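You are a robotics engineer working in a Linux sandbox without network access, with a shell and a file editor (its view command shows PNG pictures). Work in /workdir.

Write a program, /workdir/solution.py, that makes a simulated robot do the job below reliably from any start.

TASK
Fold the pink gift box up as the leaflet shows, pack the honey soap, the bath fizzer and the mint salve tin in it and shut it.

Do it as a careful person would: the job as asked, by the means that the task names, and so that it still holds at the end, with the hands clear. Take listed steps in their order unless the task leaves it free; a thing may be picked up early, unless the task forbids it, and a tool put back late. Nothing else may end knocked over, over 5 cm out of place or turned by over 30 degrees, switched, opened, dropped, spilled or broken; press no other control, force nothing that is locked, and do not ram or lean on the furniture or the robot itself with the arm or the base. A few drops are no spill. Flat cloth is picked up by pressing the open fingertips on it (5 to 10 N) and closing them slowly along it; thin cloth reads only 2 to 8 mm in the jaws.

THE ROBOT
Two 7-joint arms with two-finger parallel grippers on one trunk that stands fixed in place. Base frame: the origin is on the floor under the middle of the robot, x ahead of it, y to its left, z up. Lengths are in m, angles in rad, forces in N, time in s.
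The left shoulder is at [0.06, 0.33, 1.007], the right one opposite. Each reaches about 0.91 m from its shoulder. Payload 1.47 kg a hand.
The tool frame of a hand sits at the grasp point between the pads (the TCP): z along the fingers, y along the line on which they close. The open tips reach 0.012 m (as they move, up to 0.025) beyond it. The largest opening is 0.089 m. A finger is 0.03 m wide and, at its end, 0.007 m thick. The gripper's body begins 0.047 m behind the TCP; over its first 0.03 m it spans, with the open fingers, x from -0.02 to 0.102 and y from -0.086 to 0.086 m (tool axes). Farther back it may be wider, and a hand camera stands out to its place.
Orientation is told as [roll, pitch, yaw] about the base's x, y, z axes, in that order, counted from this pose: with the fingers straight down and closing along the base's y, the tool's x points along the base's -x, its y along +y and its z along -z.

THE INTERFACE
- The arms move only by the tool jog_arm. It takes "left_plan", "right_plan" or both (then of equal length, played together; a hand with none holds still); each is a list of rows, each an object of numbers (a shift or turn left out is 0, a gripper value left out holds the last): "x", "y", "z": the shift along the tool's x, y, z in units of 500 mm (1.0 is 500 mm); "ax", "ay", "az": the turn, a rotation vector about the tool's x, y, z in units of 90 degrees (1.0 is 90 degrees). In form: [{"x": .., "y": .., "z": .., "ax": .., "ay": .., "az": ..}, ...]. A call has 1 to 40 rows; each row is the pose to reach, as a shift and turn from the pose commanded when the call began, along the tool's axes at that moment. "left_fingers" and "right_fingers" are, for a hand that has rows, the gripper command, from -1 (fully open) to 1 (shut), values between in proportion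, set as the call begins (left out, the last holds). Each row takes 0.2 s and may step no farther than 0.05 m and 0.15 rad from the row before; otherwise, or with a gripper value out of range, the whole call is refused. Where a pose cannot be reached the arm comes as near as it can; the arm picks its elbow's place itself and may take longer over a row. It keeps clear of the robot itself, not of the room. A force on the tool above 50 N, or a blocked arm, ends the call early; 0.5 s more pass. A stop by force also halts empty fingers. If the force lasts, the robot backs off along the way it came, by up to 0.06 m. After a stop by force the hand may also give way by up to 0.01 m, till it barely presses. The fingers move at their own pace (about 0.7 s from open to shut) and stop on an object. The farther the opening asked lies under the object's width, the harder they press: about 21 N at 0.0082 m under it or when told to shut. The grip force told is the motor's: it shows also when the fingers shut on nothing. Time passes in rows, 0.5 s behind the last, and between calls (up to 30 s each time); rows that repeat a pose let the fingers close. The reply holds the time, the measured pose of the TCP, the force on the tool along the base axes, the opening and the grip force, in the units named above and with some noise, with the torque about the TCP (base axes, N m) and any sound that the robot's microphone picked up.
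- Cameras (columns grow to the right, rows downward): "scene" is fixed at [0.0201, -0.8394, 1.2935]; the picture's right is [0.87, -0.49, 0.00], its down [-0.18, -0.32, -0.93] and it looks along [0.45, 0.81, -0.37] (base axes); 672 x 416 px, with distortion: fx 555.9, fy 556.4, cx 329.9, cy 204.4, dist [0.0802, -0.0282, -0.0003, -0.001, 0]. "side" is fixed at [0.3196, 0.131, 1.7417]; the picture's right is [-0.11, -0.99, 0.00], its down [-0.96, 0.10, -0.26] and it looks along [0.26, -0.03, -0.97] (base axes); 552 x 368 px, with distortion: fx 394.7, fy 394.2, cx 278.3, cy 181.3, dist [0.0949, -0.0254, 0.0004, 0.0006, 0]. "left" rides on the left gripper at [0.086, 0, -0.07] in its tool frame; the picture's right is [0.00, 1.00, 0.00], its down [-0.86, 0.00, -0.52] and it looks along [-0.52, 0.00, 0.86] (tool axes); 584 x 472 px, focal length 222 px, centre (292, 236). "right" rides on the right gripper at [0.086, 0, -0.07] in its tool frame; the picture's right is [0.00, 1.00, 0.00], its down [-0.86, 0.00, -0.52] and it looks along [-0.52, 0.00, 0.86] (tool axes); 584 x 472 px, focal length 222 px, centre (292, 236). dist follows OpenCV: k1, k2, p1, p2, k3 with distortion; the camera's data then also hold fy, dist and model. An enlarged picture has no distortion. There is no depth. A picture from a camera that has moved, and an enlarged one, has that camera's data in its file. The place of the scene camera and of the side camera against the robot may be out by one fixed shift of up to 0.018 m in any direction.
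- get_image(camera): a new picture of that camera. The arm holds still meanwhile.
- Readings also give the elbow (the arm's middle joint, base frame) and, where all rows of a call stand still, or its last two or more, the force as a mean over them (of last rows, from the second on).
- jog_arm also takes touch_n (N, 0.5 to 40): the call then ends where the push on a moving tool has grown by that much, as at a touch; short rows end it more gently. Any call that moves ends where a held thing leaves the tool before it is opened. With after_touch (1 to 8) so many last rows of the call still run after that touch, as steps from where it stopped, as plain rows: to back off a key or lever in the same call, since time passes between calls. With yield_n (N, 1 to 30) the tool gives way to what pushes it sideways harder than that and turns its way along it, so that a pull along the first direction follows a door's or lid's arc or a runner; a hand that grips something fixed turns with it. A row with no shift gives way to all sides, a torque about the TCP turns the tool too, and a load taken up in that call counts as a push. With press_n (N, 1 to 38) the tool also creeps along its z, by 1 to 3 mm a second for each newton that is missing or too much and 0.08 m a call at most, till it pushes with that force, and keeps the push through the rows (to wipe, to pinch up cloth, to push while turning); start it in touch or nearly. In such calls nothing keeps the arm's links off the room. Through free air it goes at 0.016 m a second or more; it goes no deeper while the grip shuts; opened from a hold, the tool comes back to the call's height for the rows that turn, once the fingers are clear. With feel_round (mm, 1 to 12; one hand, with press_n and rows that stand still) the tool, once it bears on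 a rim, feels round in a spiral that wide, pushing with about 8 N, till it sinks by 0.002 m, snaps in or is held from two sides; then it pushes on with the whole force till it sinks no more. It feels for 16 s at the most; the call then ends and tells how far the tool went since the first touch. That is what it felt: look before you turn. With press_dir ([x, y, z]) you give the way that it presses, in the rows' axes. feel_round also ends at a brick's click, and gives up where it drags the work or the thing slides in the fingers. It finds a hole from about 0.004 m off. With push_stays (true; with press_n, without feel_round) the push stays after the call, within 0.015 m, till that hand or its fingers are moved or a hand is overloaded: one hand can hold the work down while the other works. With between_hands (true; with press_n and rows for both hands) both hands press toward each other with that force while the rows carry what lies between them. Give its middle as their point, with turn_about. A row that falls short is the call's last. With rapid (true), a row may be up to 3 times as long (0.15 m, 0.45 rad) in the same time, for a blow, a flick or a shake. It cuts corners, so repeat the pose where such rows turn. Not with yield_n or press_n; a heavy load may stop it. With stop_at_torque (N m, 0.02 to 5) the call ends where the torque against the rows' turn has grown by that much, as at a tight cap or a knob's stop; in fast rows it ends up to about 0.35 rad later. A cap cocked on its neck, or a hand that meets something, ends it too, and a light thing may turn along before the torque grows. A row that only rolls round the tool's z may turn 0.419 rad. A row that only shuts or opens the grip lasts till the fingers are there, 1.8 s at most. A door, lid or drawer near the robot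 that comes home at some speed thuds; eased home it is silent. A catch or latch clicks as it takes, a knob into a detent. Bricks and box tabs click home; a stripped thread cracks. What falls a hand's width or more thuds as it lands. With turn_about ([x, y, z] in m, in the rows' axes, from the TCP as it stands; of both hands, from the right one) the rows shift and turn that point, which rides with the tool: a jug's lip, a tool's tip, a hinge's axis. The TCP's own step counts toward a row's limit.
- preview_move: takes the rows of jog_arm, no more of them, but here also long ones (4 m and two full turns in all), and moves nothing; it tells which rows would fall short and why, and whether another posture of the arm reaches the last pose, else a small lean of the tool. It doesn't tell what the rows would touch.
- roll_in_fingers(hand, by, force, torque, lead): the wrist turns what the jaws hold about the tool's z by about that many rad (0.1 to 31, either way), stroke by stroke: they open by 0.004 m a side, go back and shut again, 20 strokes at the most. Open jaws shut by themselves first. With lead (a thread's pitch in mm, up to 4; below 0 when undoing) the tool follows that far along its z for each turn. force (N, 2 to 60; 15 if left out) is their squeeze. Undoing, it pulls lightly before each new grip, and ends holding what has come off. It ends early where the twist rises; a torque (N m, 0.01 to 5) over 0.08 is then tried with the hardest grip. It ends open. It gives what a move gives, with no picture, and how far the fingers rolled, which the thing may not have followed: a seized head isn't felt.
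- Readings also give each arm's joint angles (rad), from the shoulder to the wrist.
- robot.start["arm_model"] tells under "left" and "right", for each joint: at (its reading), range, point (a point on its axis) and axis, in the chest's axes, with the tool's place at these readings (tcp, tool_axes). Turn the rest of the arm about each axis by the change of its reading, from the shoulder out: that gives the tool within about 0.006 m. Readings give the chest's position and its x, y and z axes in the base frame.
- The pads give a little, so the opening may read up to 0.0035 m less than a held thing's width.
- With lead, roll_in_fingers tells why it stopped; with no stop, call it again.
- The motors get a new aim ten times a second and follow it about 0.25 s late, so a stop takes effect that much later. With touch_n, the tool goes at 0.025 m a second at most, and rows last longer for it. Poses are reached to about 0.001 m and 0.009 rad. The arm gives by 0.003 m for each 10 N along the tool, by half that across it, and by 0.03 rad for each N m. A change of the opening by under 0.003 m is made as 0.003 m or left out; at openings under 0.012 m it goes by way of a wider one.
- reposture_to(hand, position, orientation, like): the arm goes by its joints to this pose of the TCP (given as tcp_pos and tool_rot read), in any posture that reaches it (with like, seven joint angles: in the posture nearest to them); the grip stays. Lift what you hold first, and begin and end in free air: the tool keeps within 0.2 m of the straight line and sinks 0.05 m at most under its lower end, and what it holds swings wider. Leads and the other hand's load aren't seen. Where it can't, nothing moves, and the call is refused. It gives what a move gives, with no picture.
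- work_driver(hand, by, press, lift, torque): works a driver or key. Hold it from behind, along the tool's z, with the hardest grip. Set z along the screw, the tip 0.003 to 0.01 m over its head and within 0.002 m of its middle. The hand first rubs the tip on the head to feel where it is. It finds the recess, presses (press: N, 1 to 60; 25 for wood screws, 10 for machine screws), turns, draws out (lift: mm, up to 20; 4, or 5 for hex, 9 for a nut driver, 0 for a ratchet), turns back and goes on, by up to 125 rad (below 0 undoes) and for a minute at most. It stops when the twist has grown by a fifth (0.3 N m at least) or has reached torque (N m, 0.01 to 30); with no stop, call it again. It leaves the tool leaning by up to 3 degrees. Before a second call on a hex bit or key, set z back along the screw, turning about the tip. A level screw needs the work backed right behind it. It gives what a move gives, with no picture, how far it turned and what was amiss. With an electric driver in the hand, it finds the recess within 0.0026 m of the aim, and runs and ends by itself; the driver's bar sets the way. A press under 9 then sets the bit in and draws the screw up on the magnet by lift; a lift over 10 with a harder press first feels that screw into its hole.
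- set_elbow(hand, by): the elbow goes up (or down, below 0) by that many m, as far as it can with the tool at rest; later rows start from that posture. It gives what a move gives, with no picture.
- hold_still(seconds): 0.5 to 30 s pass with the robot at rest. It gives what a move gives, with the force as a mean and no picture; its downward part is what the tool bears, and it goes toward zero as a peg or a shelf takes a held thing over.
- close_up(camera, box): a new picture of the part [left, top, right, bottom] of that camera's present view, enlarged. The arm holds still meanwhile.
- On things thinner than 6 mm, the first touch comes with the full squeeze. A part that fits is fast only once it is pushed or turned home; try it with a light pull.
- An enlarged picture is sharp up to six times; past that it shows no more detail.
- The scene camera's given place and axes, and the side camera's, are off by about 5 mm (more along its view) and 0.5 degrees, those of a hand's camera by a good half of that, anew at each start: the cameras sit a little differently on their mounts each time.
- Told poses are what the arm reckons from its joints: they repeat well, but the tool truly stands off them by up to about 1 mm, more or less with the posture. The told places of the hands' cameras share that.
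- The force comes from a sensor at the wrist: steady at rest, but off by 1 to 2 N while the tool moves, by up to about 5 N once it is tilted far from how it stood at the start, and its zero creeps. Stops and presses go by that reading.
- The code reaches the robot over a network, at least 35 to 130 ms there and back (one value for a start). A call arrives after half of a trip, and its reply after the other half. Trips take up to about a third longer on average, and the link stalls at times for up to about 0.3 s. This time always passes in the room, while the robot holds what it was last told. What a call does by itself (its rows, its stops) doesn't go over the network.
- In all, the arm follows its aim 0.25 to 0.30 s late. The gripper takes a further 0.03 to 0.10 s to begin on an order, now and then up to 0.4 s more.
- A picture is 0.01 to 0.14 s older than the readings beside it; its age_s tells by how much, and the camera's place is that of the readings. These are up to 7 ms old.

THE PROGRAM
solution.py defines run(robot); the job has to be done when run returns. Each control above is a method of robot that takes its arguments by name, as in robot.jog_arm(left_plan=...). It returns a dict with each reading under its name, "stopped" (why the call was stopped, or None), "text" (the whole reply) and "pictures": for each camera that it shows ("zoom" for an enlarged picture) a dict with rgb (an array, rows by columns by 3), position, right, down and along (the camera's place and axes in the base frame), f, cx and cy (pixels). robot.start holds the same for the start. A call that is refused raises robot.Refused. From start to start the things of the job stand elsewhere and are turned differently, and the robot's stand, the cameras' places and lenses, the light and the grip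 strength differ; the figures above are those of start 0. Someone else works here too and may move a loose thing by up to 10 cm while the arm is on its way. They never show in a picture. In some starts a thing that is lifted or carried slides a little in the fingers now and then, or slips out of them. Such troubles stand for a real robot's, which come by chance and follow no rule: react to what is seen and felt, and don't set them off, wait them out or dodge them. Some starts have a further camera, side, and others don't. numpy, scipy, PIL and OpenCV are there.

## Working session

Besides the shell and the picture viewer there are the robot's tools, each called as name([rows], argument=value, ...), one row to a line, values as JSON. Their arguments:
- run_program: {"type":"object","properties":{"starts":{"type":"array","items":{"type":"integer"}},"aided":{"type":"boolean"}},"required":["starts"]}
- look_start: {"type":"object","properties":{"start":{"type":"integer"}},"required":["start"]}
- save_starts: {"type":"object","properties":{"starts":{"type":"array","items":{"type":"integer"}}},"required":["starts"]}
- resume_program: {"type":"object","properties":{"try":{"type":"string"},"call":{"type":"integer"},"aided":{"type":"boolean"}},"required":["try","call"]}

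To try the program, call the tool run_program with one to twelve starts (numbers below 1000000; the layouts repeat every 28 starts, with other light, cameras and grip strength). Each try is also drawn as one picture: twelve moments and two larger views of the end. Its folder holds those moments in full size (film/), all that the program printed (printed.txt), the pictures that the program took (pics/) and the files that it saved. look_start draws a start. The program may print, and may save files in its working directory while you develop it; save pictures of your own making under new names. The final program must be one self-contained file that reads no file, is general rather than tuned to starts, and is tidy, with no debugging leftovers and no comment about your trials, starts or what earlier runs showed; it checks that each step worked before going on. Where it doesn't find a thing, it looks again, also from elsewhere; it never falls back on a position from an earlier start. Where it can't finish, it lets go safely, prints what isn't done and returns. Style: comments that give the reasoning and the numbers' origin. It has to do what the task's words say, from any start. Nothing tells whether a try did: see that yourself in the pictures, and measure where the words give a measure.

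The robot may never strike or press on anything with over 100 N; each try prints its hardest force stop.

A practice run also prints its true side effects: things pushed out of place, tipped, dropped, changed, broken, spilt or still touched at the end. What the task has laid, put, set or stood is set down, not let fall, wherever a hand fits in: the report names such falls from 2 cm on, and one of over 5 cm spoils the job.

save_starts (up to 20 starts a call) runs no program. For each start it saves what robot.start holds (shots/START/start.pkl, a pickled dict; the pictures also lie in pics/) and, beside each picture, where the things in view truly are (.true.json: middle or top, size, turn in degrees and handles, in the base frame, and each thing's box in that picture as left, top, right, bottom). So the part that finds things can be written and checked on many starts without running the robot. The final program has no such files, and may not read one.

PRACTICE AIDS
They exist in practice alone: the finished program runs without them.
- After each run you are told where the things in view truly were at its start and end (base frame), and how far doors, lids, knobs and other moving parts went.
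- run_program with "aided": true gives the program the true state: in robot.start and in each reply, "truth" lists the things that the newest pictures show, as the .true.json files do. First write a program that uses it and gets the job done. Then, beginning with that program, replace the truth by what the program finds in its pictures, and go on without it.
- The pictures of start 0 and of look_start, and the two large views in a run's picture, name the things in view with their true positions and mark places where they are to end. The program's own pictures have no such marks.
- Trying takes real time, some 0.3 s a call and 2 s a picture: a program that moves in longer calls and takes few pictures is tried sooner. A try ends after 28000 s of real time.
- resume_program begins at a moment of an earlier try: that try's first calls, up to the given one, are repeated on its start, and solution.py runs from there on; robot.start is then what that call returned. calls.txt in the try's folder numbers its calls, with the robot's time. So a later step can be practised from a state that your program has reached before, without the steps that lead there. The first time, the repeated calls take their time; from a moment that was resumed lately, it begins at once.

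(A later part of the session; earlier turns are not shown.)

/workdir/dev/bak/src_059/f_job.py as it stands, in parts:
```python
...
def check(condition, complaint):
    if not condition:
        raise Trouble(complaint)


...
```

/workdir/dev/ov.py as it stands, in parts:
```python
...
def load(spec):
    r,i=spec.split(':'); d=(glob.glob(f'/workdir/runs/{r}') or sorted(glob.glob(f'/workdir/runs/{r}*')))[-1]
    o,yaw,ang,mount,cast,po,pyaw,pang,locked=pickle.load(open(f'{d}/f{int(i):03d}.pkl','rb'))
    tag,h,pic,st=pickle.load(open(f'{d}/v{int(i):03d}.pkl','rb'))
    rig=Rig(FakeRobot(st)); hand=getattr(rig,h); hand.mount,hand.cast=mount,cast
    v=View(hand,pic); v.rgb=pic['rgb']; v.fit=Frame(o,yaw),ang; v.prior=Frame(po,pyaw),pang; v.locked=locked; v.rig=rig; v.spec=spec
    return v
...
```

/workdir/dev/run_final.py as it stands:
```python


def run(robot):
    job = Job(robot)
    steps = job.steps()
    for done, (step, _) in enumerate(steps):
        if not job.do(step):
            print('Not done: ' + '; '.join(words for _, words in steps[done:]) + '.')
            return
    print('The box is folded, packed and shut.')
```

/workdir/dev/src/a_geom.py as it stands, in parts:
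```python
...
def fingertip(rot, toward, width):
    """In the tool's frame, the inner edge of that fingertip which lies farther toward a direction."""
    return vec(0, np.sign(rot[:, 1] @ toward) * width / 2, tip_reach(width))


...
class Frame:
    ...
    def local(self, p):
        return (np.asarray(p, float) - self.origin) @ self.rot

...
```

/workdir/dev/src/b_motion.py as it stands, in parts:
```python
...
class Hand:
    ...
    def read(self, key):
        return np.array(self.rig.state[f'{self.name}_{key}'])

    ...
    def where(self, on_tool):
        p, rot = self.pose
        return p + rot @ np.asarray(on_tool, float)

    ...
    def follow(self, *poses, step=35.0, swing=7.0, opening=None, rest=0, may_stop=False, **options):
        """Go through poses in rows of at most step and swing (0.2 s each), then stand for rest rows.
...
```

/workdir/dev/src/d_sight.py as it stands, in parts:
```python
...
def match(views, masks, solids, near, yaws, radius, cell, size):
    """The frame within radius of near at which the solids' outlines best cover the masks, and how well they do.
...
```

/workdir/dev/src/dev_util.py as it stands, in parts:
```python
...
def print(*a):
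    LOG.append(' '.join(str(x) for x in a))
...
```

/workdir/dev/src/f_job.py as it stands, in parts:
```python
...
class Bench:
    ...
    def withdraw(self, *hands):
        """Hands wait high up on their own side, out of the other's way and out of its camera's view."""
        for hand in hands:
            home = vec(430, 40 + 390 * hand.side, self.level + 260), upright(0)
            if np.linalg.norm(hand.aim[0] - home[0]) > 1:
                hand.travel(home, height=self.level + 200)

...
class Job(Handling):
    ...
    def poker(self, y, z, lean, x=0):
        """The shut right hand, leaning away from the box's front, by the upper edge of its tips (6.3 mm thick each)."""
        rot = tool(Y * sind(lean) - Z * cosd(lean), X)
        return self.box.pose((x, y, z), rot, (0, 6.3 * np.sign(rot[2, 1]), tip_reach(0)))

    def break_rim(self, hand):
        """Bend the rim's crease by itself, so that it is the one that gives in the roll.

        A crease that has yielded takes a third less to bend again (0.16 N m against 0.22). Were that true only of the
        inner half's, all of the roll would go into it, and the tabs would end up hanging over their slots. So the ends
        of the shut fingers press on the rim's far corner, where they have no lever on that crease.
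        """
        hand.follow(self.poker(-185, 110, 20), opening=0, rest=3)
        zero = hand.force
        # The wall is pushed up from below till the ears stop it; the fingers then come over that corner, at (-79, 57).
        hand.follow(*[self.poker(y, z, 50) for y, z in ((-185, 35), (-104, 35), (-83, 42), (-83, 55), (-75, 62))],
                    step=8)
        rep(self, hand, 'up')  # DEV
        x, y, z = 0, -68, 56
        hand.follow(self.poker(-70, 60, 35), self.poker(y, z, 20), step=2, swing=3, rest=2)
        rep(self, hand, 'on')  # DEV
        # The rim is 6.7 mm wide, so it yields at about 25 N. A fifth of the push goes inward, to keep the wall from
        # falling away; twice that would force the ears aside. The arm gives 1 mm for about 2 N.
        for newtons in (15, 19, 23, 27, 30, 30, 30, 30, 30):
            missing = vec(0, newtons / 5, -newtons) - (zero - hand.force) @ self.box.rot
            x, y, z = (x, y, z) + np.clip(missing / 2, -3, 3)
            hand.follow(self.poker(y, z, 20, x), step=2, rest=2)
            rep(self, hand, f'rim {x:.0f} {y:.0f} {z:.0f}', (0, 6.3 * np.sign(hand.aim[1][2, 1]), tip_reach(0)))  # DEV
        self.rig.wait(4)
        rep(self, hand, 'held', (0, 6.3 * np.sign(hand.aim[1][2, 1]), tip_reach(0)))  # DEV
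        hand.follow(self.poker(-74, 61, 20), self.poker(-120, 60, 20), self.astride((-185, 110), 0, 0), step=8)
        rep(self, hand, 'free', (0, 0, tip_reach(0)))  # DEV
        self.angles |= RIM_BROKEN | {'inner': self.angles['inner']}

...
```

```bash
cd /workdir && diff -r dev/bak/src_076 dev/src; cat dev/e17.py; cat dev/rs.py; cat dev/final.py
```

```text
diff -r dev/bak/src_076/b_motion.py dev/src/b_motion.py
24a25,26
>     A hand is blind if over a third of its picture is burnt out, as the card then looks as white as the table. The
>     scene camera takes its camera's part, and cast and mount are then that one's.
33a36,37
>         self.blind = np.mean(rig.first_pictures[name]['rgb'].min(axis=2) > 250) > 1 / 3
>         self.blind = self.blind or name == FORCE_BLIND(rig)  # DEV
55,58c59,68
<     def look(self):
<         picture = self.rig.call('get_image', camera=self.name)['pictures'][self.name]
<         keep(self.rig, self, None)  # DEV
<         return View(self, picture)
---
>     def look(self, spot):
>         """A picture that shows a spot. Enlarged twice, the scene camera's is about as fine as a hand's from 250 mm."""
>         if not self.blind:
>             return View(self, self.rig.call('get_image', camera=self.name)['pictures'][self.name])
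>         scene = self.rig.first_pictures['scene']
>         x, y, z = np.array([scene[k] for k in ('right', 'down', 'along')]) @ (spot / 1000 - scene['position'])
>         half = vec(*scene['rgb'].shape[1::-1]) / 2
>         corner = np.clip(vec(scene['cx'], scene['cy']) + scene['f'] * vec(x, y) / z - half / 2, 0, half)
>         part = [int(pixel) for pixel in (*corner, *corner + half)]
>         return View(self, self.rig.call('close_up', camera='scene', box=part)['pictures']['zoom'])
205a216,217
>         start = start if 'scene' in start.get('pictures', {}) else dict(start, pictures=FIRST_PICTURES(robot))  # DEV
>         self.first_pictures = start['pictures']
214a227
>         if 'its limit' in reply['text']: print('FORCE', self.ncall, control, (reply['stopped'] or reply['text'])[:120])  # DEV
diff -r dev/bak/src_076/c_blank.py dev/src/c_blank.py
23a24
> SUNK = 15  # at this angle of the back wall the flap is 60 mm up, and the hand that pinches it is 52 from axis to side
diff -r dev/bak/src_076/d_sight.py dev/src/d_sight.py
16c16,17
< MOUNT_DOUBT = [3, 3, 7, 0.3, 0.3, 0.3]
---
> # The scene camera may be out by 18 mm more.
> MOUNT_DOUBT, SCENE_DOUBT = [3, 3, 7, 0.3, 0.3, 0.3], [12, 12, 15, 0.5, 0.5, 0.5]
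43a45
>         keep(hand.rig, hand, picture)  # DEV
97c99
<             for block in blocks[2:] if hand is self.hand else blocks:
---
>             for block in blocks[2:] if hand is self.hand and not hand.blind else blocks:
193c195,196
<         doubt = np.r_[15, 15, height, 5, list(loose.values()), MOUNT_DOUBT * len(mounts)]
---
>         doubt = np.r_[15, 15, height, 5, list(loose.values()),
>                       *[SCENE_DOUBT if hand.blind else MOUNT_DOUBT for hand in mounts]]
303c306
<         the soap's pale ends. A find counts for less the farther it is from the camera and from the last known place.
---
>         the soap's pale ends. A find counts for less the coarser its picture and the farther from its last place.
310,311c313,315
<                 away = np.linalg.norm(middle - view.origin)
<                 if 900 < cv2.contourArea(np.float32(rim[:, :2])) < 7000 and away < 650:
---
>                 coarse = np.linalg.norm(middle - view.origin) / view.focal  # mm a pixel
>                 most = 11000 if view.hand.blind else 7000  # the scene camera sees the good's sides as well
>                 if 900 < cv2.contourArea(np.float32(rim[:, :2])) < most and coarse < 2.93:
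315c319
<                     best = max(best, (share - away / 4000 - moved / 2000, frame), key=lambda b: b[0])
---
>                     best = max(best, (share - coarse / 18 - moved / 2000, frame), key=lambda b: b[0])
diff -r dev/bak/src_076/dev_util.py dev/src/dev_util.py
48c48
<     pickle.dump(('',hand.name,dict(rig.state['pictures'][hand.name]),st),open(f'v{rig.nshot:03d}.pkl','wb'))
---
>     pickle.dump(('',hand.name,dict(view),st),open(f'v{rig.nshot:03d}.pkl','wb'))
79a80,81
> def FORCE_BLIND(rig): return None
> def FIRST_PICTURES(robot): return {c:robot.get_image(camera=c)['pictures'][c] for c in ('left','right','scene')}
diff -r dev/bak/src_076/f_job.py dev/src/f_job.py
78c78
<         view = hand.look()
---
>         view = hand.look(self.box.point((0, 50, 50)))
92a93,100
>     def look_down(self, hand, other, height):
>         """Locate the box from straight above, which only a hand that isn't blind can do."""
>         if hand.blind:
>             hand, other = other, hand
>         self.withdraw(other)
>         self.over_box(hand, 0, height)
>         return self.locate(hand)
> 
101c109
<             view = self.left.look()
---
>             view = self.left.look(self.box.origin)
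122c130
<             frame = good.find([self.right.look()], self.level)
---
>             frame = good.find([self.right.look(vec(x, y, self.level))], self.level)
137,138c145,147
<                 views += [hand.look() for hand in self.rig.hands]
<             fit = Fit(views, search_box(views, {}, self.box, range(0, 360, 5), 400), {}, height=30)
---
>                 views += [hand.look(self.box.origin) for hand in self.rig.hands]
>             near = [view for view in views if not view.hand.blind]
>             fit = Fit(near, search_box(near, {}, self.box, range(0, 360, 5), 400), {}, height=30)
140a150,153
>                 for view in views[-2:]:
>                     if view.hand.blind:  # the scene camera is too far out for a Fit, so it is first set right roughly
>                         seeming = search_box([view], {}, fit.box, [fit.box.yaw], 100)
>                         view.hand.mount[:3] = (fit.box.origin - seeming.origin) @ view.axes
177,179c190,196
<         """The flat blank is a target of known size. Three close views of it tell how each camera sits on its hand."""
<         for hand in self.rig.hands:
<             views = []
---
>         """The flat blank is a target of known size. Three close views of it tell how each camera sits on its hand.
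> 
>         The scene camera has one view only, so it comes last and is fitted together with the hand's views.
>         """
>         views = []
>         for hand in sorted(self.rig.hands, key=lambda h: h.blind):
>             views = views if hand.blind else []
182c199
<                 views.append(hand.look())
---
>                 views.append(hand.look(self.box.origin))
249c266,267
<             expected, good.frame = good.frame, good.find([hand.look()], self.level) or self.hunt(good)
---
>             expected = good.frame
>             good.frame = good.find([hand.look(expected.origin)], self.level) or self.hunt(good)
866,867c884,888
<         """The back wall creeps under the lid's weight, so it is measured before each pinch, from above the part."""
<         self.work_on('back', part)
---
>         """The back wall creeps under the lid's weight, so it is measured before each pinch, from above the part.
> 
>         Seen from the scene camera's low angle, its shapes look too much alike; there it is only followed as it creeps.
>         """
>         self.work_on(*[part] if self.left.blind else ['back', part])
907a929
>         check(hung > SUNK, 'the back wall has sunk')
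933c955,957
<         if not self.right.loaded:
---
>         if self.angles['back'] <= SUNK:
>             self.back_wall()
>         elif not self.right.loaded:
963,964c987
<         self.over_box(self.right)
<         view = self.locate(self.right)
---
>         view = self.look_down(self.right, self.left, 180)
1040,1043c1063,1064
<         self.withdraw(self.right)
<         self.over_box(self.left, 0, 240)
<         view = self.locate(self.left)
<         self.withdraw(self.left)
---
>         view = self.look_down(self.left, self.right, 240)
>         self.withdraw(view.hand)
def FORCE_BLIND(rig):
    if np.mean(rig.first_pictures['right']['rgb'].min(axis=2) > 250) > 1/3: return None
    side='right' if int(1e4*rig.first_pictures['scene']['position'][2]+0.5)%2 else 'left'
    print('BLIND',side,rig.first_pictures['scene']['position']*100); return side
FIRST,LAST,BLOB=None,None,None
#RESUME
def run(robot):
    J=Job(robot); steps=[s for s,_ in J.steps()]; names=[s.__name__ for s in steps]
    if BLOB:
        import base64,zlib; load_job(J,zlib.decompress(base64.b64decode(BLOB)))
    try:
        for step in steps[names.index(FIRST) if FIRST else 0:names.index(LAST)+1 if LAST else None]:
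            print('==',step.__name__,getattr(J.rig,'ncall',0),J.rig.state['time']); save_job(J,step.__name__)
            if 'before_step' in globals(): before_step(J,step.__name__)
            if not J.do(step): print('NOT DONE',step.__name__); break
        else:
            if not LAST: J.withdraw(*J.rig.hands)
            print('DONE',angs(J.rig))
    except Exception: print('Traceback',traceback.format_exc()[-900:])
    dump_log()
# usage: rs.py exp.py [run step [last]]  -> builds solution.py (resuming at that step's saved state) and prints the call number
import sys,glob,base64,zlib,pickle
src=''.join(open(f).read() for f in sorted(glob.glob('/workdir/dev/src/[a-z]_*.py'))+sorted(glob.glob('/workdir/dev/src/dev_*.py')))
e=open(sys.argv[1]).read(); a=sys.argv[2:]
if a and a[0]!='-':
    d=(glob.glob(f'/workdir/runs/{a[0]}') or sorted(glob.glob(f'/workdir/runs/{a[0]}*')))[-1]; b=open(f'{d}/job_{a[1]}.pkl','rb').read()
    e=e.replace('#RESUME',f"FIRST,LAST,BLOB={a[1]!r},{(a[2] if len(a)>2 else None)!r},{base64.b64encode(zlib.compress(b))!r}"); print(d.split('/')[-1],'call',pickle.loads(b)[2])
elif a: e=e.replace('#RESUME',f"LAST={a[1]!r}")
open('/workdir/solution.py','w').write(src+e); compile(src+e,'s','exec')
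# builds the final solution.py: sources without the DEV lines, plus the plain run()
import glob,ast,re,builtins,sys
src=''.join(open(f).read() for f in sorted(glob.glob('/workdir/dev/src/[a-z]_*.py')))+open('/workdir/dev/run_final.py').read()
src=''.join(l for l in src.splitlines(True) if not l.rstrip().endswith('# DEV'))
tree=ast.parse(src); L=src.split('\n')
for i,l in enumerate(L,1):
    if len(l)>120 or l!=l.rstrip(): print('LONG/WS',i,len(l),l[:70])
    if re.search(r'\b(trial|tried|tries|run \d|DEV|debug|earlier|layout|truth)',l,re.I): print('WORD',i,l.strip())
loads={n.id for n in ast.walk(tree) if isinstance(n,ast.Name) and isinstance(n.ctx,ast.Load)}
attrs={n.attr for n in ast.walk(tree) if isinstance(n,ast.Attribute) and isinstance(n.ctx,ast.Load)}
stores={n.id for n in ast.walk(tree) if isinstance(n,ast.Name) and isinstance(n.ctx,ast.Store)}
defs={n.name for n in ast.walk(tree) if isinstance(n,(ast.FunctionDef,ast.ClassDef))}
args={n.arg for n in ast.walk(tree) if isinstance(n,ast.arg)}
imps={(a.asname or a.name) for n in ast.walk(tree) if isinstance(n,(ast.Import,ast.ImportFrom)) for a in n.names}
exc={n.name for n in ast.walk(tree) if isinstance(n,ast.ExceptHandler)}
astores={n.attr for n in ast.walk(tree) if isinstance(n,ast.Attribute) and isinstance(n.ctx,ast.Store)}
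print('undefined',loads-stores-defs-args-imps-exc-set(dir(builtins)))
print('unused',(stores|defs|imps|args)-loads-attrs); print('attrs never read',astores-attrs)
print('self attrs never set',{n.attr for n in ast.walk(tree) if isinstance(n,ast.Attribute) and isinstance(n.value,ast.Name) and n.value.id=='self'}-astores-defs-stores)
open(sys.argv[1] if len(sys.argv)>1 else '/workdir/solution.py','w').write(src); print(len(L),'lines')
```

```bash
cd /workdir && python3 - <<'E'
p='dev/src/f_job.py'; s=open(p).read()
old="""        views = []
        for hand in sorted(self.rig.hands, key=lambda h: h.blind):
            views = views if hand.blind else []
"""
new="""        views, hands = [], sorted(self.rig.hands, key=lambda h: h.blind)
        self.withdraw(hands[1])
        for hand in hands:
            views = views if hand.blind else []
"""
assert old in s; open(p,'w').write(s.replace(old,new))
E
ls -dt runs/* | head -12; d=$(ls -dt runs/*2009* | head -1); echo $d; grep -n -i -E "rim|force|trouble|==" $d/log.txt | head -70
```

```text
runs/086_start2005
runs/086_start2009
runs/086_start2001
runs/086_start2011
runs/086_start2008
runs/085_start2001
runs/084_start2002
runs/084_start2001
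runs/084_start1150
runs/084_start2000
runs/079_start1150
runs/077_start1151
runs/086_start2009
3:== survey 0 0.0
9:== lay_out 19 40.5
26:== calibrate 78 138.6
29:Trouble: the right hand was stopped (out of reach). Letting go.
30:TROUBLE calibrate   box=637,104,742,-11,0
36:== first_side 103 182.0
50:== second_side 150 278.6
61:== front_ears 191 367.1
73:== front_wall 223 445.5
84:264 rim -2 -71 53 r 3,-74,58 F-1,-8,10 w0.0  
85:265 rim -2 -73 50 r 3,-74,58 F-0,-7,13 w0.0  
86:266 rim -2 -74 47 r 3,-74,58 F-3,-7,17 w0.0  
87:267 rim -3 -75 44 r 3,-76,57 F-1,-6,17 w0.0 WT=41 
88:268 rim -4 -75 41 r 4,-76,56 F-4,-9,24 w0.0  
89:269 rim -6 -76 38 r 4,-78,54 F-1,-9,23 w0.0 WT=34 box=524,108,741,0,0 
90:FORCE 270 jog_arm stopped in row 1 (right hand): the force on the tool passed its limit at 50 N (the readings are from after the stop); th
91:STOP stopped in row 1 (right hand): the force on the tool passed its limit at 50 N (the readings are from after the stop); the commanded pose is now the measured one [526.2  11.7 807.9] [-0.3 -0.4  0.6] [0.5 0.5 0.  2.  0.5 0.6 0.1]
92:Trouble: the right hand was stopped (stopped in row 1 (right hand): the force on the tool passed its limit at 50 N (the readings are from after the stop); the commanded pose is now the measured one). Letting go.
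93:TROUBLE front_wall  RFE=89 LFE=89 FW=85 WT=24 box=524,115,741,0,0
104:308 rim -1 -71 53 r 2,-71,61 F-2,-5,11 w0.0  
105:309 rim -1 -71 50 r 2,-70,60 F-2,-4,15 w0.0 WT=46 
106:310 rim -2 -71 47 r 2,-70,60 F-2,-4,17 w0.0 WT=50 
107:311 rim -3 -71 44 r 2,-69,59 F-2,-4,20 w0.0 WT=57 
108:312 rim -4 -70 41 r 1,-69,58 F-2,-4,23 w0.0 WT=67 IW=23 
109:313 rim -4 -70 38 r 2,-68,57 F-3,-7,27 w0.0 WT=72 IW=20 
110:314 rim -6 -70 36 r 2,-68,57 F-2,-6,28 w0.0 WT=73 box=518,101,741,0,0 
111:315 rim -7 -71 35 r 2,-68,57 F-2,-6,30 w0.0 IW=18 
112:316 rim -8 -71 35 r 2,-68,57 F0,-5,30 w0.0 WT=75 
133:== back_ears 351 693.8
135:356 rim r 31,-73,56 F-3,1,12 w0.0  box=515,102,741,0,0 
146:== back_wall 381 768.0
156:== lid_parts 404 821.5
179:== pack 477 995.7
208:== shut_lid 534 1093.4
```

```bash
cd /workdir && cat dev/src/b_motion.py; cat dev/run_final.py
```

```text
# ---------------------------------------------------------------------------------------------------------------------
# Moving the hands
# ---------------------------------------------------------------------------------------------------------------------

class Trouble(Exception):
    """A step has not gone as it should."""


class Refusal(Trouble):
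    """The arm cannot make a move; nothing was hit."""


def check(condition, complaint):
    if not condition:
        raise Trouble(complaint)


class Hand:
    """One arm with its gripper and its camera.

    aim is the pose last commanded, from which the robot counts the rows of the next call. loaded tells that the
    fingers are meant to hold something. cast and mount are the camera's colour cast and its offset from its told place.
    A hand is blind if over a third of its picture is burnt out, as the card then looks as white as the table. The
    scene camera takes its camera's part, and cast and mount are then that one's.
    """
    GIVE = 0.6  # mm for each N by which the commanded pose stays below the true one after a press

    def __init__(self, rig, name):
        self.rig, self.name, self.chain = rig, name, rig.chains[name]
        self.side = 1 if name == 'left' else -1
        self.aim = self.pose
        self.loaded = False
        self.cast, self.mount = None, np.zeros(6)
        self.blind = np.mean(rig.first_pictures[name]['rgb'].min(axis=2) > 250) > 1 / 3
        self.blind = self.blind or name == FORCE_BLIND(rig)  # DEV

    def read(self, key):
        return np.array(self.rig.state[f'{self.name}_{key}'])

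    @property
    def pose(self):
        return (1000 * self.read('tcp_pos'),
                Rotation.from_euler('xyz', self.read('tool_rot')).as_matrix() @ TOOL_AT_ZERO)

    @property
    def width(self):
        return 1000 * float(self.read('width'))

    @property
    def force(self):
        return self.read('contact_force')

    def where(self, on_tool):
        p, rot = self.pose
        return p + rot @ np.asarray(on_tool, float)

    def look(self, spot):
        """A picture that shows a spot. Enlarged twice, the scene camera's is about as fine as a hand's from 250 mm."""
        if not self.blind:
            return View(self, self.rig.call('get_image', camera=self.name)['pictures'][self.name])
        scene = self.rig.first_pictures['scene']
        x, y, z = np.array([scene[k] for k in ('right', 'down', 'along')]) @ (spot / 1000 - scene['position'])
        half = vec(*scene['rgb'].shape[1::-1]) / 2
        corner = np.clip(vec(scene['cx'], scene['cy']) + scene['f'] * vec(x, y) / z - half / 2, 0, half)
        part = [int(pixel) for pixel in (*corner, *corner + half)]
        return View(self, self.rig.call('close_up', camera='scene', box=part)['pictures']['zoom'])

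    def attitude(self, rot):
        """A tool's lean from upright (a rotation vector) and its heading.

        The heading is counted from where this arm's last joint meets its limit, so that no turn passes through there.
        """
        axis = np.cross(-Z, rot[:, 2])
        lean = axis * np.arccos(np.clip(-rot[2, 2], -1, 1)) / max(np.linalg.norm(axis), 1e-9)
        x, y, _ = cv2.Rodrigues(-lean)[0] @ rot[:, 0]
        least = -200 if self.side > 0 else -135
        return np.r_[lean, (np.degrees(np.arctan2(y, x)) - least) % 360 + least]

    def in_reach(self, pose):
        """A quick test, with lengths from the arm's model.

        The wrist bends 247 mm behind the TCP and 76 mm off the tool's axis. That point lies 649 mm from the shoulder
        when the arm is stretched, and about 240 mm when it is folded.
        """
        x, y, z = (self.chain.points[0] - pose[0]) @ pose[1] + 247 * Z
        return 240 < np.hypot(np.hypot(x, y) - 76, z) < 640

    def drawn_in(self, pose):
        """The pose, shifted level toward the shoulder as far as it takes to bring it within reach."""
        inward = unit((self.chain.points[0] - pose[0]) * (1, 1, 0))
        return next(filter(self.in_reach, [(pose[0] + by * inward, pose[1]) for by in range(0, 400, 10)]), pose)

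    def can_take(self, pose):
        """Whether the arm reaches a pose with 0.6 rad of its last joint's range to spare."""
        if not self.in_reach(pose):
            return False
        posture, miss = self.chain.posture(pose)
        return miss < 1 and abs(posture[6]) < 2.5

    def row(self, pose):
        """A pose as a row of jog_arm: from the aim, along the tool's axes, in units of 500 mm and 90 degrees."""
        p, rot = self.aim
        shift = rot.T @ (pose[0] - p) / 500
        twist = cv2.Rodrigues(rot.T @ pose[1])[0].ravel() / (np.pi / 2)
        return dict(zip(('x', 'y', 'z', 'ax', 'ay', 'az'), np.r_[shift, twist].tolist()))

    def false_alarm(self, stop):
        """Half-open fingers that card pries apart count as holding it, and the robot stops when they come free."""
        return 'held thing' in stop and not self.loaded

    def follow(self, *poses, step=35.0, swing=7.0, opening=None, rest=0, may_stop=False, **options):
        """Go through poses in rows of at most step and swing (0.2 s each), then stand for rest rows.

        Tells whether the end was reached. A stop on the way is Trouble unless may_stop is set.
        """
        path, last = [], self.aim
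        for p, rot in poses:
            twist = cv2.Rodrigues(last[1].T @ rot)[0].ravel()
            count = int(np.ceil(max(np.linalg.norm(p - last[0]) / step,
                                    np.degrees(np.linalg.norm(twist)) / swing, 1)))
            path += [(last[0] + (p - last[0]) * t, last[1] @ cv2.Rodrigues(twist * t)[0])
                     for t in np.arange(1, count + 1) / count]
            last = p, rot
        path += [last] * rest
        if opening is not None:
            options[f'{self.name}_fingers'] = float(np.clip(1 - 2 * opening / OPEN, -1, 1))
        false_alarms = 0
        while path:
            part = path[:40]  # the most that one call takes
            reply = self.rig.call('jog_arm', **{f'{self.name}_plan': [self.row(p) for p in part]}, **options)
            stop = reply['stopped'] or ('out of reach' if 'out of reach' in reply['text'] else None)
            if not stop:
                self.aim, path = part[-1], path[40:]
                continue
            self.aim = self.pose
            if self.false_alarm(stop) and false_alarms < 4:
                print('ALARM', stop[:60])  # DEV
                false_alarms += 1
                done = re.search(r'row (\d+)', stop)
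                path = path[int(done.group(1)) - 1 if done else 0:]
            elif may_stop:
                return False
            else:
                print('STOP', stop[:200], self.pose[0], self.force, self.read('joint angles'))  # DEV
                raise (Trouble if reply['stopped'] else Refusal)(f'the {self.name} hand was stopped ({stop})')
        return True

    def shift(self, by, **options):
        return self.follow((self.aim[0] + np.asarray(by, float), self.aim[1]), **options)

    def grip(self, opening):
        self.follow(opening=opening, rest=3)

    def approach(self, pose):
        """The last stretch to a pose, guarded: brushing past card takes less than 12 N, landing on it more."""
        self.follow(pose, step=5, touch_n=12)

    def touch(self, by, newtons=3.0):
        """Creep on until something is felt; tells whether it was. A moving tool's reading is off by up to 2 N."""
        return not self.shift(by, step=2.5, touch_n=newtons, may_stop=True)

    def press(self, newtons, rows=8, shift=(0, 0, 0)):
        """Press straight down, and go on pressing while the other hand works."""
        self.shift(shift, rest=rows, press_n=newtons, push_stays=True, press_dir=(self.aim[1].T @ -Z).tolist())
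        self.aim = self.pose

    def let_up(self, by):
        """End a press, and rise by so much more."""
        self.shift((by + self.GIVE * max(self.force[2], 0)) * Z)
        self.aim = self.pose

    def sweep(self, pose, **options):
        """Straight to a pose, turning the way round that the wrist allows."""
        start, end = (np.r_[p, self.attitude(rot)] for p, rot in (self.aim, pose))
        count = 2 + int(max(abs(end[6] - start[6]) / 20, np.linalg.norm(end[3:6] - start[3:6]) / 0.35))
        way = np.linspace(start, end, count)[1:]
        return self.follow(*[(w[:3], cv2.Rodrigues(w[3:6])[0] @ upright(w[6])) for w in way], **options)

    def travel(self, pose, then=(), height=0):
        """Through free air, by way of height, to a pose, in a posture that also suits the poses that follow."""
        if self.aim[0][2] < height - 1:
            with suppress(Refusal):  # where a joint's limit ends the rise, the move by the joints gets clear of it
                self.follow(self.drawn_in(raised(self.aim, height - self.aim[0][2])))
        above = raised(pose, max(height - pose[0][2], 0))
        poses = [above, *then]
        posture = self.chain.posture(poses[-1])[0]
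        for earlier in poses[-2::-1]:
            posture = self.chain.solve(earlier, posture, relax=5)[0]
        angles = Rotation.from_matrix(above[1] @ TOOL_AT_ZERO.T).as_euler('xyz')
        try:
            stop = self.rig.call('reposture_to', hand=self.name, position=(above[0] / 1000).tolist(),
                                 orientation=angles.tolist(), like=posture.tolist())['stopped']
        except Refusal:
            print('REFUSED', above[0])  # DEV
            self.sweep(above)
        else:
            self.aim = self.pose if stop else above
            if stop and self.false_alarm(stop):
                self.sweep(above)
            elif stop:
                raise Trouble(f'the {self.name} hand was stopped ({stop})')
        if above[0][2] > pose[0][2]:
            self.follow(pose)


class Rig:
    """The robot, its newest readings, and the number of clicks that its microphone has heard."""

    def __init__(self, robot):
        self.robot, self.state, self.clicks = robot, dict(robot.start), 0
        start = robot.start
        start = start if 'arm_model' in start else START0  # DEV
        self.chains = {h: Chain(start['arm_model'][h], start['chest position'], start['chest axes']) for h in HANDS}
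        start = start if 'scene' in start.get('pictures', {}) else dict(start, pictures=FIRST_PICTURES(robot))  # DEV
        self.first_pictures = start['pictures']
        self.hands = self.left, self.right = [Hand(self, h) for h in HANDS]

    def call(self, control, **arguments):
        try:
            reply = getattr(self.robot, control)(**arguments)
        except self.robot.Refused as refusal:
            raise Refusal(str(refusal)) from refusal
        self.state.update(reply)
        self.ncall = getattr(self, 'ncall', 0) + 1  # DEV
        if 'its limit' in reply['text']: print('FORCE', self.ncall, control, (reply['stopped'] or reply['text'])[:120])  # DEV
        self.clicks += sum(line.count('click') for line in reply['text'].split('\n') if 'heard' in line)
        return reply

    def wait(self, seconds):
        self.call('hold_still', seconds=seconds)


def run(robot):
    job = Job(robot)
    steps = job.steps()
    for done, (step, _) in enumerate(steps):
        if not job.do(step):
            print('Not done: ' + '; '.join(words for _, words in steps[done:]) + '.')
            return
    print('The box is folded, packed and shut.')
```

```bash
cd /workdir && python3 - <<'E'
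import glob,re
out=[]
for f in sorted(glob.glob('runs/0[5-9]*/log.txt')):
    seq=[];
    for l in open(f):
        m=re.match(r'\d+ rim (-?\d+) (-?\d+) (-?\d+) r (-?\d+),(-?\d+),(-?\d+) F(-?\d+),(-?\d+),(-?\d+)',l)
        if m: seq.append((int(m[5]),int(m[6])))
        elif seq: out.append((min(s[0] for s in seq),f,seq)); seq=[]
print(len(out))
for o in sorted(out)[:14]: print(o[0],o[1],o[2])
import collections; print(collections.Counter(o[0] for o in out))
E
sed -n 73,84p runs/086_start2009/log.txt | cut -c1-200
```

```text
16
-80 runs/065_start1125/log.txt [(-80, 58), (-78, 58), (-77, 57), (-67, 55), (-64, 53), (-62, 52), (-61, 52)]
-78 runs/086_start2009/log.txt [(-74, 58), (-74, 58), (-74, 58), (-76, 57), (-76, 56), (-78, 54)]
-76 runs/064_start1125/log.txt [(-76, 59), (-74, 58), (-73, 57), (-71, 55), (-70, 54), (-70, 54), (-70, 54)]
-72 runs/072_start1125/log.txt [(-72, 60), (-72, 60), (-72, 60), (-71, 59), (-70, 58), (-69, 56)]
-71 runs/071_start1125/log.txt [(-71, 60), (-71, 59), (-70, 59), (-70, 59), (-70, 58), (-70, 57)]
-71 runs/073_start1125/log.txt [(-71, 59), (-71, 58), (-70, 58), (-70, 58), (-69, 57), (-69, 57)]
-71 runs/084_start2002/log.txt [(-71, 60), (-70, 59), (-69, 59), (-69, 58), (-69, 58), (-68, 57), (-68, 56), (-68, 56), (-68, 56)]
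-71 runs/086_start2009/log.txt [(-71, 61), (-70, 60), (-70, 60), (-69, 59), (-69, 58), (-68, 57), (-68, 57), (-68, 57), (-68, 57)]
-70 runs/074_start1125/log.txt [(-70, 59), (-70, 58), (-70, 58), (-69, 57), (-69, 57), (-68, 56), (-68, 56), (-68, 55), (-67, 55)]
-70 runs/084_start1150/log.txt [(-70, 59), (-69, 58), (-69, 58), (-69, 57), (-68, 56), (-68, 56), (-68, 55), (-68, 55), (-68, 55)]
-70 runs/084_start2000/log.txt [(-70, 58), (-69, 58), (-69, 58), (-69, 57), (-68, 57), (-68, 57), (-68, 56), (-68, 56), (-68, 55)]
-70 runs/086_start2001/log.txt [(-70, 59), (-70, 58), (-69, 57), (-69, 57), (-68, 56), (-68, 56), (-68, 56), (-68, 55), (-68, 55)]
-70 runs/086_start2005/log.txt [(-70, 58), (-70, 58), (-69, 57), (-69, 57), (-69, 57), (-68, 56), (-68, 56), (-68, 55), (-68, 55)]
-69 runs/075_start1120/log.txt [(-69, 58), (-68, 57), (-68, 56), (-67, 56), (-67, 56), (-67, 56), (-67, 55), (-66, 55), (-66, 55)]
Counter({-70: 5, -71: 4, -69: 2, -76: 1, -80: 1, -72: 1, -78: 1, -68: 1})
== front_wall 223 445.5
231 hold l 0,46,21 F-2,-0,34 w89.6  box=522,105,741,-1,0 
233 see30 r 137 0.91 err 0.7,0.3,0.1 
241 in r 1,-183,2 F-3,-13,5 w42.4  
252 lifted r 2,-163,40 F-3,-11,8 w42.0 WT=20 IW=31 box=523,107,741,0,0 
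255 set r 1,-171,29 F-1,-1,4 w40.0 WT=2 IW=8 
257 arc r 1,-60,100 F-0,-2,3 w40.4 FW=56 WT=43 IW=41 
259 free r 2,-173,134 F-0,0,0 w40.0 FW=24 WT=19 IW=18 
260 see31 r 134 0.93 err 0.8,0.8,0.2 WT~25(19) IW~11(18)
262 up r 2,-101,71 F1,-4,1 w0.0 RFE=90 LFE=90 FW=90 WT=26 
263 on r 3,-88,79 F-4,-12,8 w0.0 RFE=109 LFE=110 WT=40 box=523,108,741,0,0 
264 rim -2 -71 53 r 3,-74,58 F-1,-8,10 w0.0  
```

```bash
cd /workdir && grep -n -A12 "^def fingertip" dev/src/a_geom.py dev/src/c_blank.py dev/src/b_motion.py; grep -n -A14 "^def rep" dev/src/dev_util.py; python3 - <<'E'
import pickle,glob,numpy as np
v=[]
for f in sorted(glob.glob('/workdir/shots/*/start.pkl')):
    s=pickle.load(open(f,'rb'))
    for c in ('left','right'):
        v.append((round(float(np.mean(s['pictures'][c]['rgb'].min(axis=2)>250)),3),f.split('/')[-2],c))
print(len(v),sorted(v)[::-1][:14])
E
```

```text
dev/src/a_geom.py:72:def fingertip(rot, toward, width):
dev/src/a_geom.py-73-    """In the tool's frame, the inner edge of that fingertip which lies farther toward a direction."""
dev/src/a_geom.py-74-    return vec(0, np.sign(rot[:, 1] @ toward) * width / 2, tip_reach(width))
dev/src/a_geom.py-75-
dev/src/a_geom.py-76-
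dev/src/a_geom.py-77-def placed(point, rot, on_tool):
dev/src/a_geom.py-78-    """The pose that brings a point of the tool to a point in the room."""
dev/src/a_geom.py-79-    return np.asarray(point, float) - rot @ np.asarray(on_tool, float), rot
dev/src/a_geom.py-80-
dev/src/a_geom.py-81-
dev/src/a_geom.py-82-def raised(pose, height):
dev/src/a_geom.py-83-    return pose[0] + height * Z, pose[1]
dev/src/a_geom.py-84-
28:def rep(J,h,tag='',pt=(0,0,0)):
29-    F=J.box; st=h.rig.state
30-    print(f'{h.rig.ncall}',tag,h.name[0],ints(F.local(h.where(pt))),'F'+ints(F.rot.T@h.force),f'w{h.width:.1f}',angs(h.rig),(st['stopped'] or '')[:30])
31-def seen(J,h,fit):
32-    T=truth(J.rig); s=''
33-    if 'pink gift box' in T:
34-        t=true_frame(J.rig); s='err '+ints(np.r_[fit.box.origin-t.origin,(fit.box.yaw-t.yaw+180)%360-180][[0,1,3]],1)
35-        tr={SHORT[n]:T[n]['now'] for n in SHORT if n in T}
36-        s+=' '+' '.join(f"{MINE[n]}~{a:.0f}({tr[MINE[n]]:.0f})" for n,a in fit.angles.items() if MINE[n] in tr and abs(a-tr[MINE[n]])>2.5)
37-    else: s=ints(np.r_[fit.box.origin[:2],fit.box.yaw],1)+' '+' '.join(f'{MINE[n]}~{a:.0f}' for n,a in fit.angles.items() if n not in J.locked)
38-    print(f'{J.rig.ncall} see{J.rig.nshot}',h.name[0],fit.matched,f'{fit.share:.2f}',s)
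39-    pickle.dump((fit.box.origin,fit.box.yaw,fit.angles,h.mount,h.cast,J.box.origin,J.box.yaw,J.angles,J.locked),open(f'f{J.rig.nshot:03d}.pkl','wb'))
40-def goodseen(J,g,heading,lean):
41-    T=truth(J.rig); s=''
42-    if g.name in T: t=T[g.name]; s='err '+ints(np.r_[g.frame.origin[:2]-1000*np.array(t['centre'][:2]),0 if g.round else (g.frame.yaw-t['yaw']+90)%180-90])
256 [(0.648, '1150', 'right'), (0.063, '3043', 'right'), (0.06, '3033', 'right'), (0.038, '10', 'right'), (0.028, '3052', 'right'), (0.013, '2522', 'right'), (0.01, '3002', 'right'), (0.009, '2466', 'right'), (0.004, '3025', 'right'), (0.003, '3050', 'left'), (0.003, '3022', 'left'), (0.003, '2013', 'right'), (0.003, '2010', 'left'), (0.003, '2001', 'right')]
```

```bash
cd /workdir && grep -n -A6 "^def tip_reach" dev/src/a_geom.py && python3 - <<'E'
p='dev/src/f_job.py'; s=open(p).read()
old="""            hand.follow(self.poker(y, z, 20, x), step=2, rest=2)
"""
new="""            hand.follow(self.poker(y, z, 20, x), step=2, rest=2)
            edge = self.box.local(hand.where(fingertip(hand.aim[1], Y, 2 * 6.3)))
            check(edge[1] > -77, 'the fingers are sliding off the rim')  # within 2 mm of its corner
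"""
assert s.count(old)==1; open(p,'w').write(s.replace(old,new))
E
python3 dev/rs.py dev/e17.py && echo built
```

```text
67:def tip_reach(width):
68-    """How far the tips stand beyond the TCP. They swing on 55 mm links: 12 mm out when open, 25 mm at the most."""
69-    return np.sqrt(55.0 ** 2 - (width / 2 - 9.0) ** 2) - 30.1
70-
71-
72-def fingertip(rot, toward, width):
73-    """In the tool's frame, the inner edge of that fingertip which lies farther toward a direction."""
built
```

run_program(starts=[2009,2002], aided=true)

```text
start 2009: the program ran to its end; ended at 1063 s after 517 calls; force stops 0; side effects: none; picture: runs/087_start2009/film.png
truly, at the start (base frame, m): pink gift box middle [0.644, 0.172, 0.741], turned -12.0 degrees; honey soap middle [0.576, -0.08, 0.75], turned -40.0 degrees; pink gift box inside top [0.644, 0.174, 0.743], turned -12.0 degrees; bath fizzer middle [0.717, -0.033, 0.75], turned -143.0 degrees; mint salve tin middle [0.68, -0.135, 0.749], turned 132.0 degrees; pink gift box left side middle [0.535, 0.195, 0.741], turned to 0.0 degrees (shut 90.0, open 0.0); pink gift box left back ear middle [0.557, 0.298, 0.741], turned to 0.0 degrees (shut 90.0, open 0.0); pink gift box left front ear middle [0.513, 0.09, 0.741], turned to -0.0 degrees (shut 90.0, open 0.0); pink gift box left lid wing middle [0.589, 0.399, 0.741], turned to 0.0 degrees (shut 90.0, open 0.0); pink gift box back wall middle [0.666, 0.276, 0.741], turned to -0.0 degrees (shut 90.0, open 0.0); pink gift box front wall middle [0.622, 0.068, 0.741], turned to -0.0 degrees (shut 90.0, open 0.0); pink gift box inner wall middle [0.611, 0.014, 0.741], turned to 0.0 degrees (shut 90.0, open 0.0); pink gift box lid middle [0.687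, 0.375, 0.741], turned to 0.0 degrees (shut 90.0, open 0.0); pink gift box wall top middle [0.616, 0.041, 0.741], turned to -0.0 degrees (shut 90.0, open 0.0); pink gift box right side middle [0.753, 0.149, 0.741], turned to 0.0 degrees (shut 90.0, open 0.0); pink gift box right back ear middle [0.774, 0.253, 0.741], turned to 0.0 degrees (shut 90.0, open 0.0)
truly, at the end (base frame, m): pink gift box middle [0.568, 0.102, 0.741], turned 0.0 degrees; honey soap middle [0.533, 0.1, 0.753], turned 90.0 degrees; pink gift box inside top [0.568, 0.104, 0.743], turned 0.0 degrees; bath fizzer middle [0.604, 0.075, 0.753], turned -69.0 degrees; mint salve tin middle [0.604, 0.132, 0.753], turned -153.0 degrees; pink gift box left back ear middle [0.509, 0.181, 0.766], turned to 89.5 degrees (shut 90.0, open 0.0); pink gift box back wall middle [0.568, 0.185, 0.766], turned to 87.5 degrees (shut 90.0, open 0.0); pink gift box right back ear middle [0.628, 0.18, 0.766], turned to 89.5 degrees (shut 90.0, open 0.0); pink gift box left lid wing middle [0.485, 0.106, 0.772], turned to 87.7 degrees (shut 90.0, open 0.0); pink gift box left side middle [0.481, 0.102, 0.766], turned to 89.2 degrees (shut 90.0, open 0.0); pink gift box lid middle [0.568, 0.109, 0.791], turned to 92.1 degrees (shut 90.0, open 0.0); pink gift box left front ear middle [0.51, 0.024, 0.766], turned to 89.6 degrees (shut 90.0, open 0.0); pink gift box wall top middle [0.568, 0.024, 0.791], turned to 87.5 degrees (shut 90.0, open 0.0)
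truly, parts that move: pink gift box left side turns from 90 (shut) to 0 (open) degrees: 0 at the start, 0 to 146.2 on the way, 89.2 at the end; pink gift box left back ear turns from 90 (shut) to 0 (open) degrees: 0 at the start, -23.6 to 145.4 on the way, 89.5 at the end; pink gift box left front ear turns from 90 (shut) to 0 (open) degrees: -0 at the start, -23.2 to 146.5 on the way, 89.6 at the end; pink gift box left lid wing turns from 90 (shut) to 0 (open) degrees: 0 at the start, -0.6 to 147.5 on the way, 87.7 at the end; pink gift box back wall turns from 90 (shut) to 0 (open) degrees: -0 at the start, -1.9 to 90.5 on the way, 87.5 at the end; pink gift box front wall turns from 90 (shut) to 0 (open) degrees: -0 at the start, -0 to 90.6 on the way, 89.4 at the end; pink gift box inner wall turns from 90 (shut) to 0 (open) degrees: 0 at the start, 0 to 108.2 on the way, 91.7 at the end; pink gift box lid turns from 90 (shut) to 0 (open) degrees: 0 at the start, -2.9 to 92.1 on the way, 92.1 at the end
DONE

start 2002: the program ran to its end; ended at 1132 s after 557 calls; force stops 0; side effects: none; picture: runs/087_start2002/film.png
truly, at the start (base frame, m): pink gift box middle [0.643, 0.063, 0.741], turned 34.0 degrees; honey soap middle [0.585, -0.335, 0.75], turned 94.0 degrees; pink gift box inside top [0.642, 0.065, 0.743], turned 34.0 degrees; bath fizzer middle [0.517, -0.131, 0.75], turned 59.0 degrees; mint salve tin middle [0.616, -0.194, 0.749], turned 143.0 degrees; pink gift box left back ear middle [0.492, 0.09, 0.741], turned to 0.0 degrees (shut 90.0, open 0.0); pink gift box left lid wing middle [0.442, 0.183, 0.741], turned to 0.0 degrees (shut 90.0, open 0.0); pink gift box left side middle [0.55, 0.002, 0.741], turned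 to 0.0 degrees (shut 90.0, open 0.0); pink gift box lid middle [0.528, 0.236, 0.741], turned to 0.0 degrees (shut 90.0, open 0.0); pink gift box back wall middle [0.584, 0.152, 0.741], turned to -0.0 degrees (shut 90.0, open 0.0); pink gift box lid flap middle [0.475, 0.317, 0.741], turned to 0.0 degrees (shut 90.0, open 0.0); pink gift box left front ear middle [0.61, -0.087, 0.741], turned to -0.0 degrees (shut 90.0, open 0.0)
truly, at the end (base frame, m): pink gift box middle [0.515, 0.098, 0.741], turned -1.0 degrees; honey soap middle [0.481, 0.106, 0.753], turned 90.0 degrees; pink gift box inside top [0.516, 0.1, 0.743], turned -1.0 degrees; bath fizzer middle [0.551, 0.07, 0.753], turned 133.0 degrees; mint salve tin middle [0.552, 0.127, 0.753], turned -156.0 degrees; pink gift box left back ear middle [0.457, 0.178, 0.766], turned to 89.5 degrees (shut 90.0, open 0.0); pink gift box back wall middle [0.516, 0.181, 0.766], turned to 87.7 degrees (shut 90.0, open 0.0); pink gift box right back ear middle [0.576, 0.176, 0.766], turned to 89.5 degrees (shut 90.0, open 0.0); pink gift box lid middle [0.516, 0.105, 0.791], turned to 91.7 degrees (shut 90.0, open 0.0); pink gift box left lid wing middle [0.433, 0.103, 0.772], turned to 87.7 degrees (shut 90.0, open 0.0); pink gift box left side middle [0.429, 0.099, 0.766], turned to 89.2 degrees (shut 90.0, open 0.0); pink gift box wall top middle [0.515, 0.02, 0.791], turned to 87.8 degrees (shut 90.0, open 0.0); pink gift box right lid wing middle [0.598, 0.101, 0.772], turned to 87.7 degrees (shut 90.0, open 0.0); pink gift box left front ear middle [0.457, 0.021, 0.766], turned to 89.6 degrees (shut 90.0, open 0.0); pink gift box right side middle [0.602, 0.097, 0.766], turned to 89.2 degrees (shut 90.0, open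 0.0); pink gift box front wall middle [0.515, 0.017, 0.766], turned to 89.4 degrees (shut 90.0, open 0.0)
truly, parts that move: pink gift box left back ear turns from 90 (shut) to 0 (open) degrees: 0 at the start, -24 to 146.2 on the way, 89.5 at the end; pink gift box left lid wing turns from 90 (shut) to 0 (open) degrees: 0 at the start, -0.5 to 145.6 on the way, 87.7 at the end; pink gift box left side turns from 90 (shut) to 0 (open) degrees: 0 at the start, 0 to 146.3 on the way, 89.2 at the end; pink gift box lid turns from 90 (shut) to 0 (open) degrees: 0 at the start, -2.9 to 91.7 on the way, 91.7 at the end; pink gift box back wall turns from 90 (shut) to 0 (open) degrees: -0 at the start, -1.8 to 90.5 on the way, 87.7 at the end; pink gift box lid flap turns from 90 (shut) to 0 (open) degrees: 0 at the start, -2.7 to 122 on the way, 87.9 at the end; pink gift box left front ear turns from 90 (shut) to 0 (open) degrees: -0 at the start, -23.6 to 145.5 on the way, 89.6 at the end; pink gift box right lid wing turns from 90 (shut) to 0 (open) degrees: 0 at the start, -0.2 to 147.2 on the way, 87.7 at the end
TROUBLE lid_parts  BW=18
TROUBLE pack  
DONE
```

```bash
cd /workdir && for s in 2009 2002; do echo "--- $s"; grep -n -E "BLIND|Trouble|TROUBLE|FORCE|STOP|^==|DONE" runs/087_start$s/log.txt | cut -c1-170; grep -E "^[0-9]+ rim -?[0-9]" runs/087_start$s/log.txt | cut -c1-60; done
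```

```text
--- 2009
1:BLIND left [ 10.8  81.5 120.8]
2:BLIND left [ 10.8  81.5 120.8]
3:== survey 0 0.0
9:== lay_out 19 40.0
26:== calibrate 78 137.1
31:== first_side 95 166.3
45:== second_side 142 262.4
56:== front_ears 183 348.4
68:== front_wall 215 427.0
107:== back_ears 299 594.2
120:== back_wall 329 669.2
130:== lid_parts 352 724.3
153:== pack 425 896.6
182:== shut_lid 482 995.1
198:DONE 
257 rim -1 -70 53 r 1,-71,60 F-0,-4,11 w0.0 WT=52 
258 rim -1 -70 50 r 1,-70,59 F-3,-5,15 w0.0 WT=54 
259 rim -3 -71 47 r 1,-70,59 F-1,-3,17 w0.0 WT=56 
260 rim -3 -70 44 r 1,-70,59 F-2,-5,21 w0.0 WT=61 
261 rim -5 -70 41 r 1,-69,58 F-2,-6,24 w0.0 LS=88 WT=70 IW=1
262 rim -6 -70 38 r 1,-69,57 F-2,-6,27 w0.0 RS=89 WT=80 
263 rim -7 -70 36 r 1,-68,56 F-1,-5,27 w0.0 WT=87 
264 rim -7 -70 34 r 1,-68,56 F-3,-6,30 w0.0 WT=90 
265 rim -8 -70 34 r 1,-68,56 F-0,-5,30 w0.0 LS=89 WT=91 
--- 2002
1:BLIND left [ 80.  -91.  105.3]
2:BLIND left [ 80.  -91.  105.3]
3:== survey 0 0.0
9:== lay_out 19 41.4
18:== calibrate 53 94.5
23:== first_side 70 121.9
42:== second_side 132 258.3
53:== front_ears 172 341.2
65:== front_wall 204 418.9
106:== back_ears 289 586.5
119:== back_wall 319 660.2
129:== lid_parts 342 715.2
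150:Trouble: the flap does not stay up. Letting go.
151:TROUBLE lid_parts  BW=18
163:== pack 447 946.1
170:STOP stopped in row 5 (right hand): the held thing left the tool; the commanded pose is now the measured one [496.5  31.1 833.1] [-0.4  0.5  0.3] [ 0.6  0.5  0.1  1.8
171:Trouble: the right hand was stopped (stopped in row 5 (right hand): the held thing left the tool; the commanded pose is now the measured one). Letting go.
172:TROUBLE pack  
202:== shut_lid 522 1066.9
218:DONE 
245 rim -1 -70 53 r 2,-70,59 F-1,-5,9 w0.0  
246 rim -2 -71 50 r 2,-70,59 F-1,-4,12 w0.0 WT=47 
247 rim -3 -71 47 r 2,-69,59 F-2,-4,16 w0.0 WT=53 
248 rim -4 -70 44 r 2,-68,58 F-1,-5,18 w0.0 LFE=92 WT=58 
249 rim -4 -70 41 r 2,-68,57 F-1,-5,21 w0.0 WT=63 
250 rim -5 -69 38 r 2,-67,57 F-3,-6,26 w0.0 RFE=93 WT=70 IW=
251 rim -7 -70 36 r 2,-67,56 F-1,-5,26 w0.0 LS=88 LFE=93 WT=
252 rim -7 -70 34 r 2,-67,56 F-1,-6,28 w0.0 WT=77 
253 rim -8 -70 33 r 2,-67,56 F-0,-6,29 w0.0 RS=88 WT=80 
```

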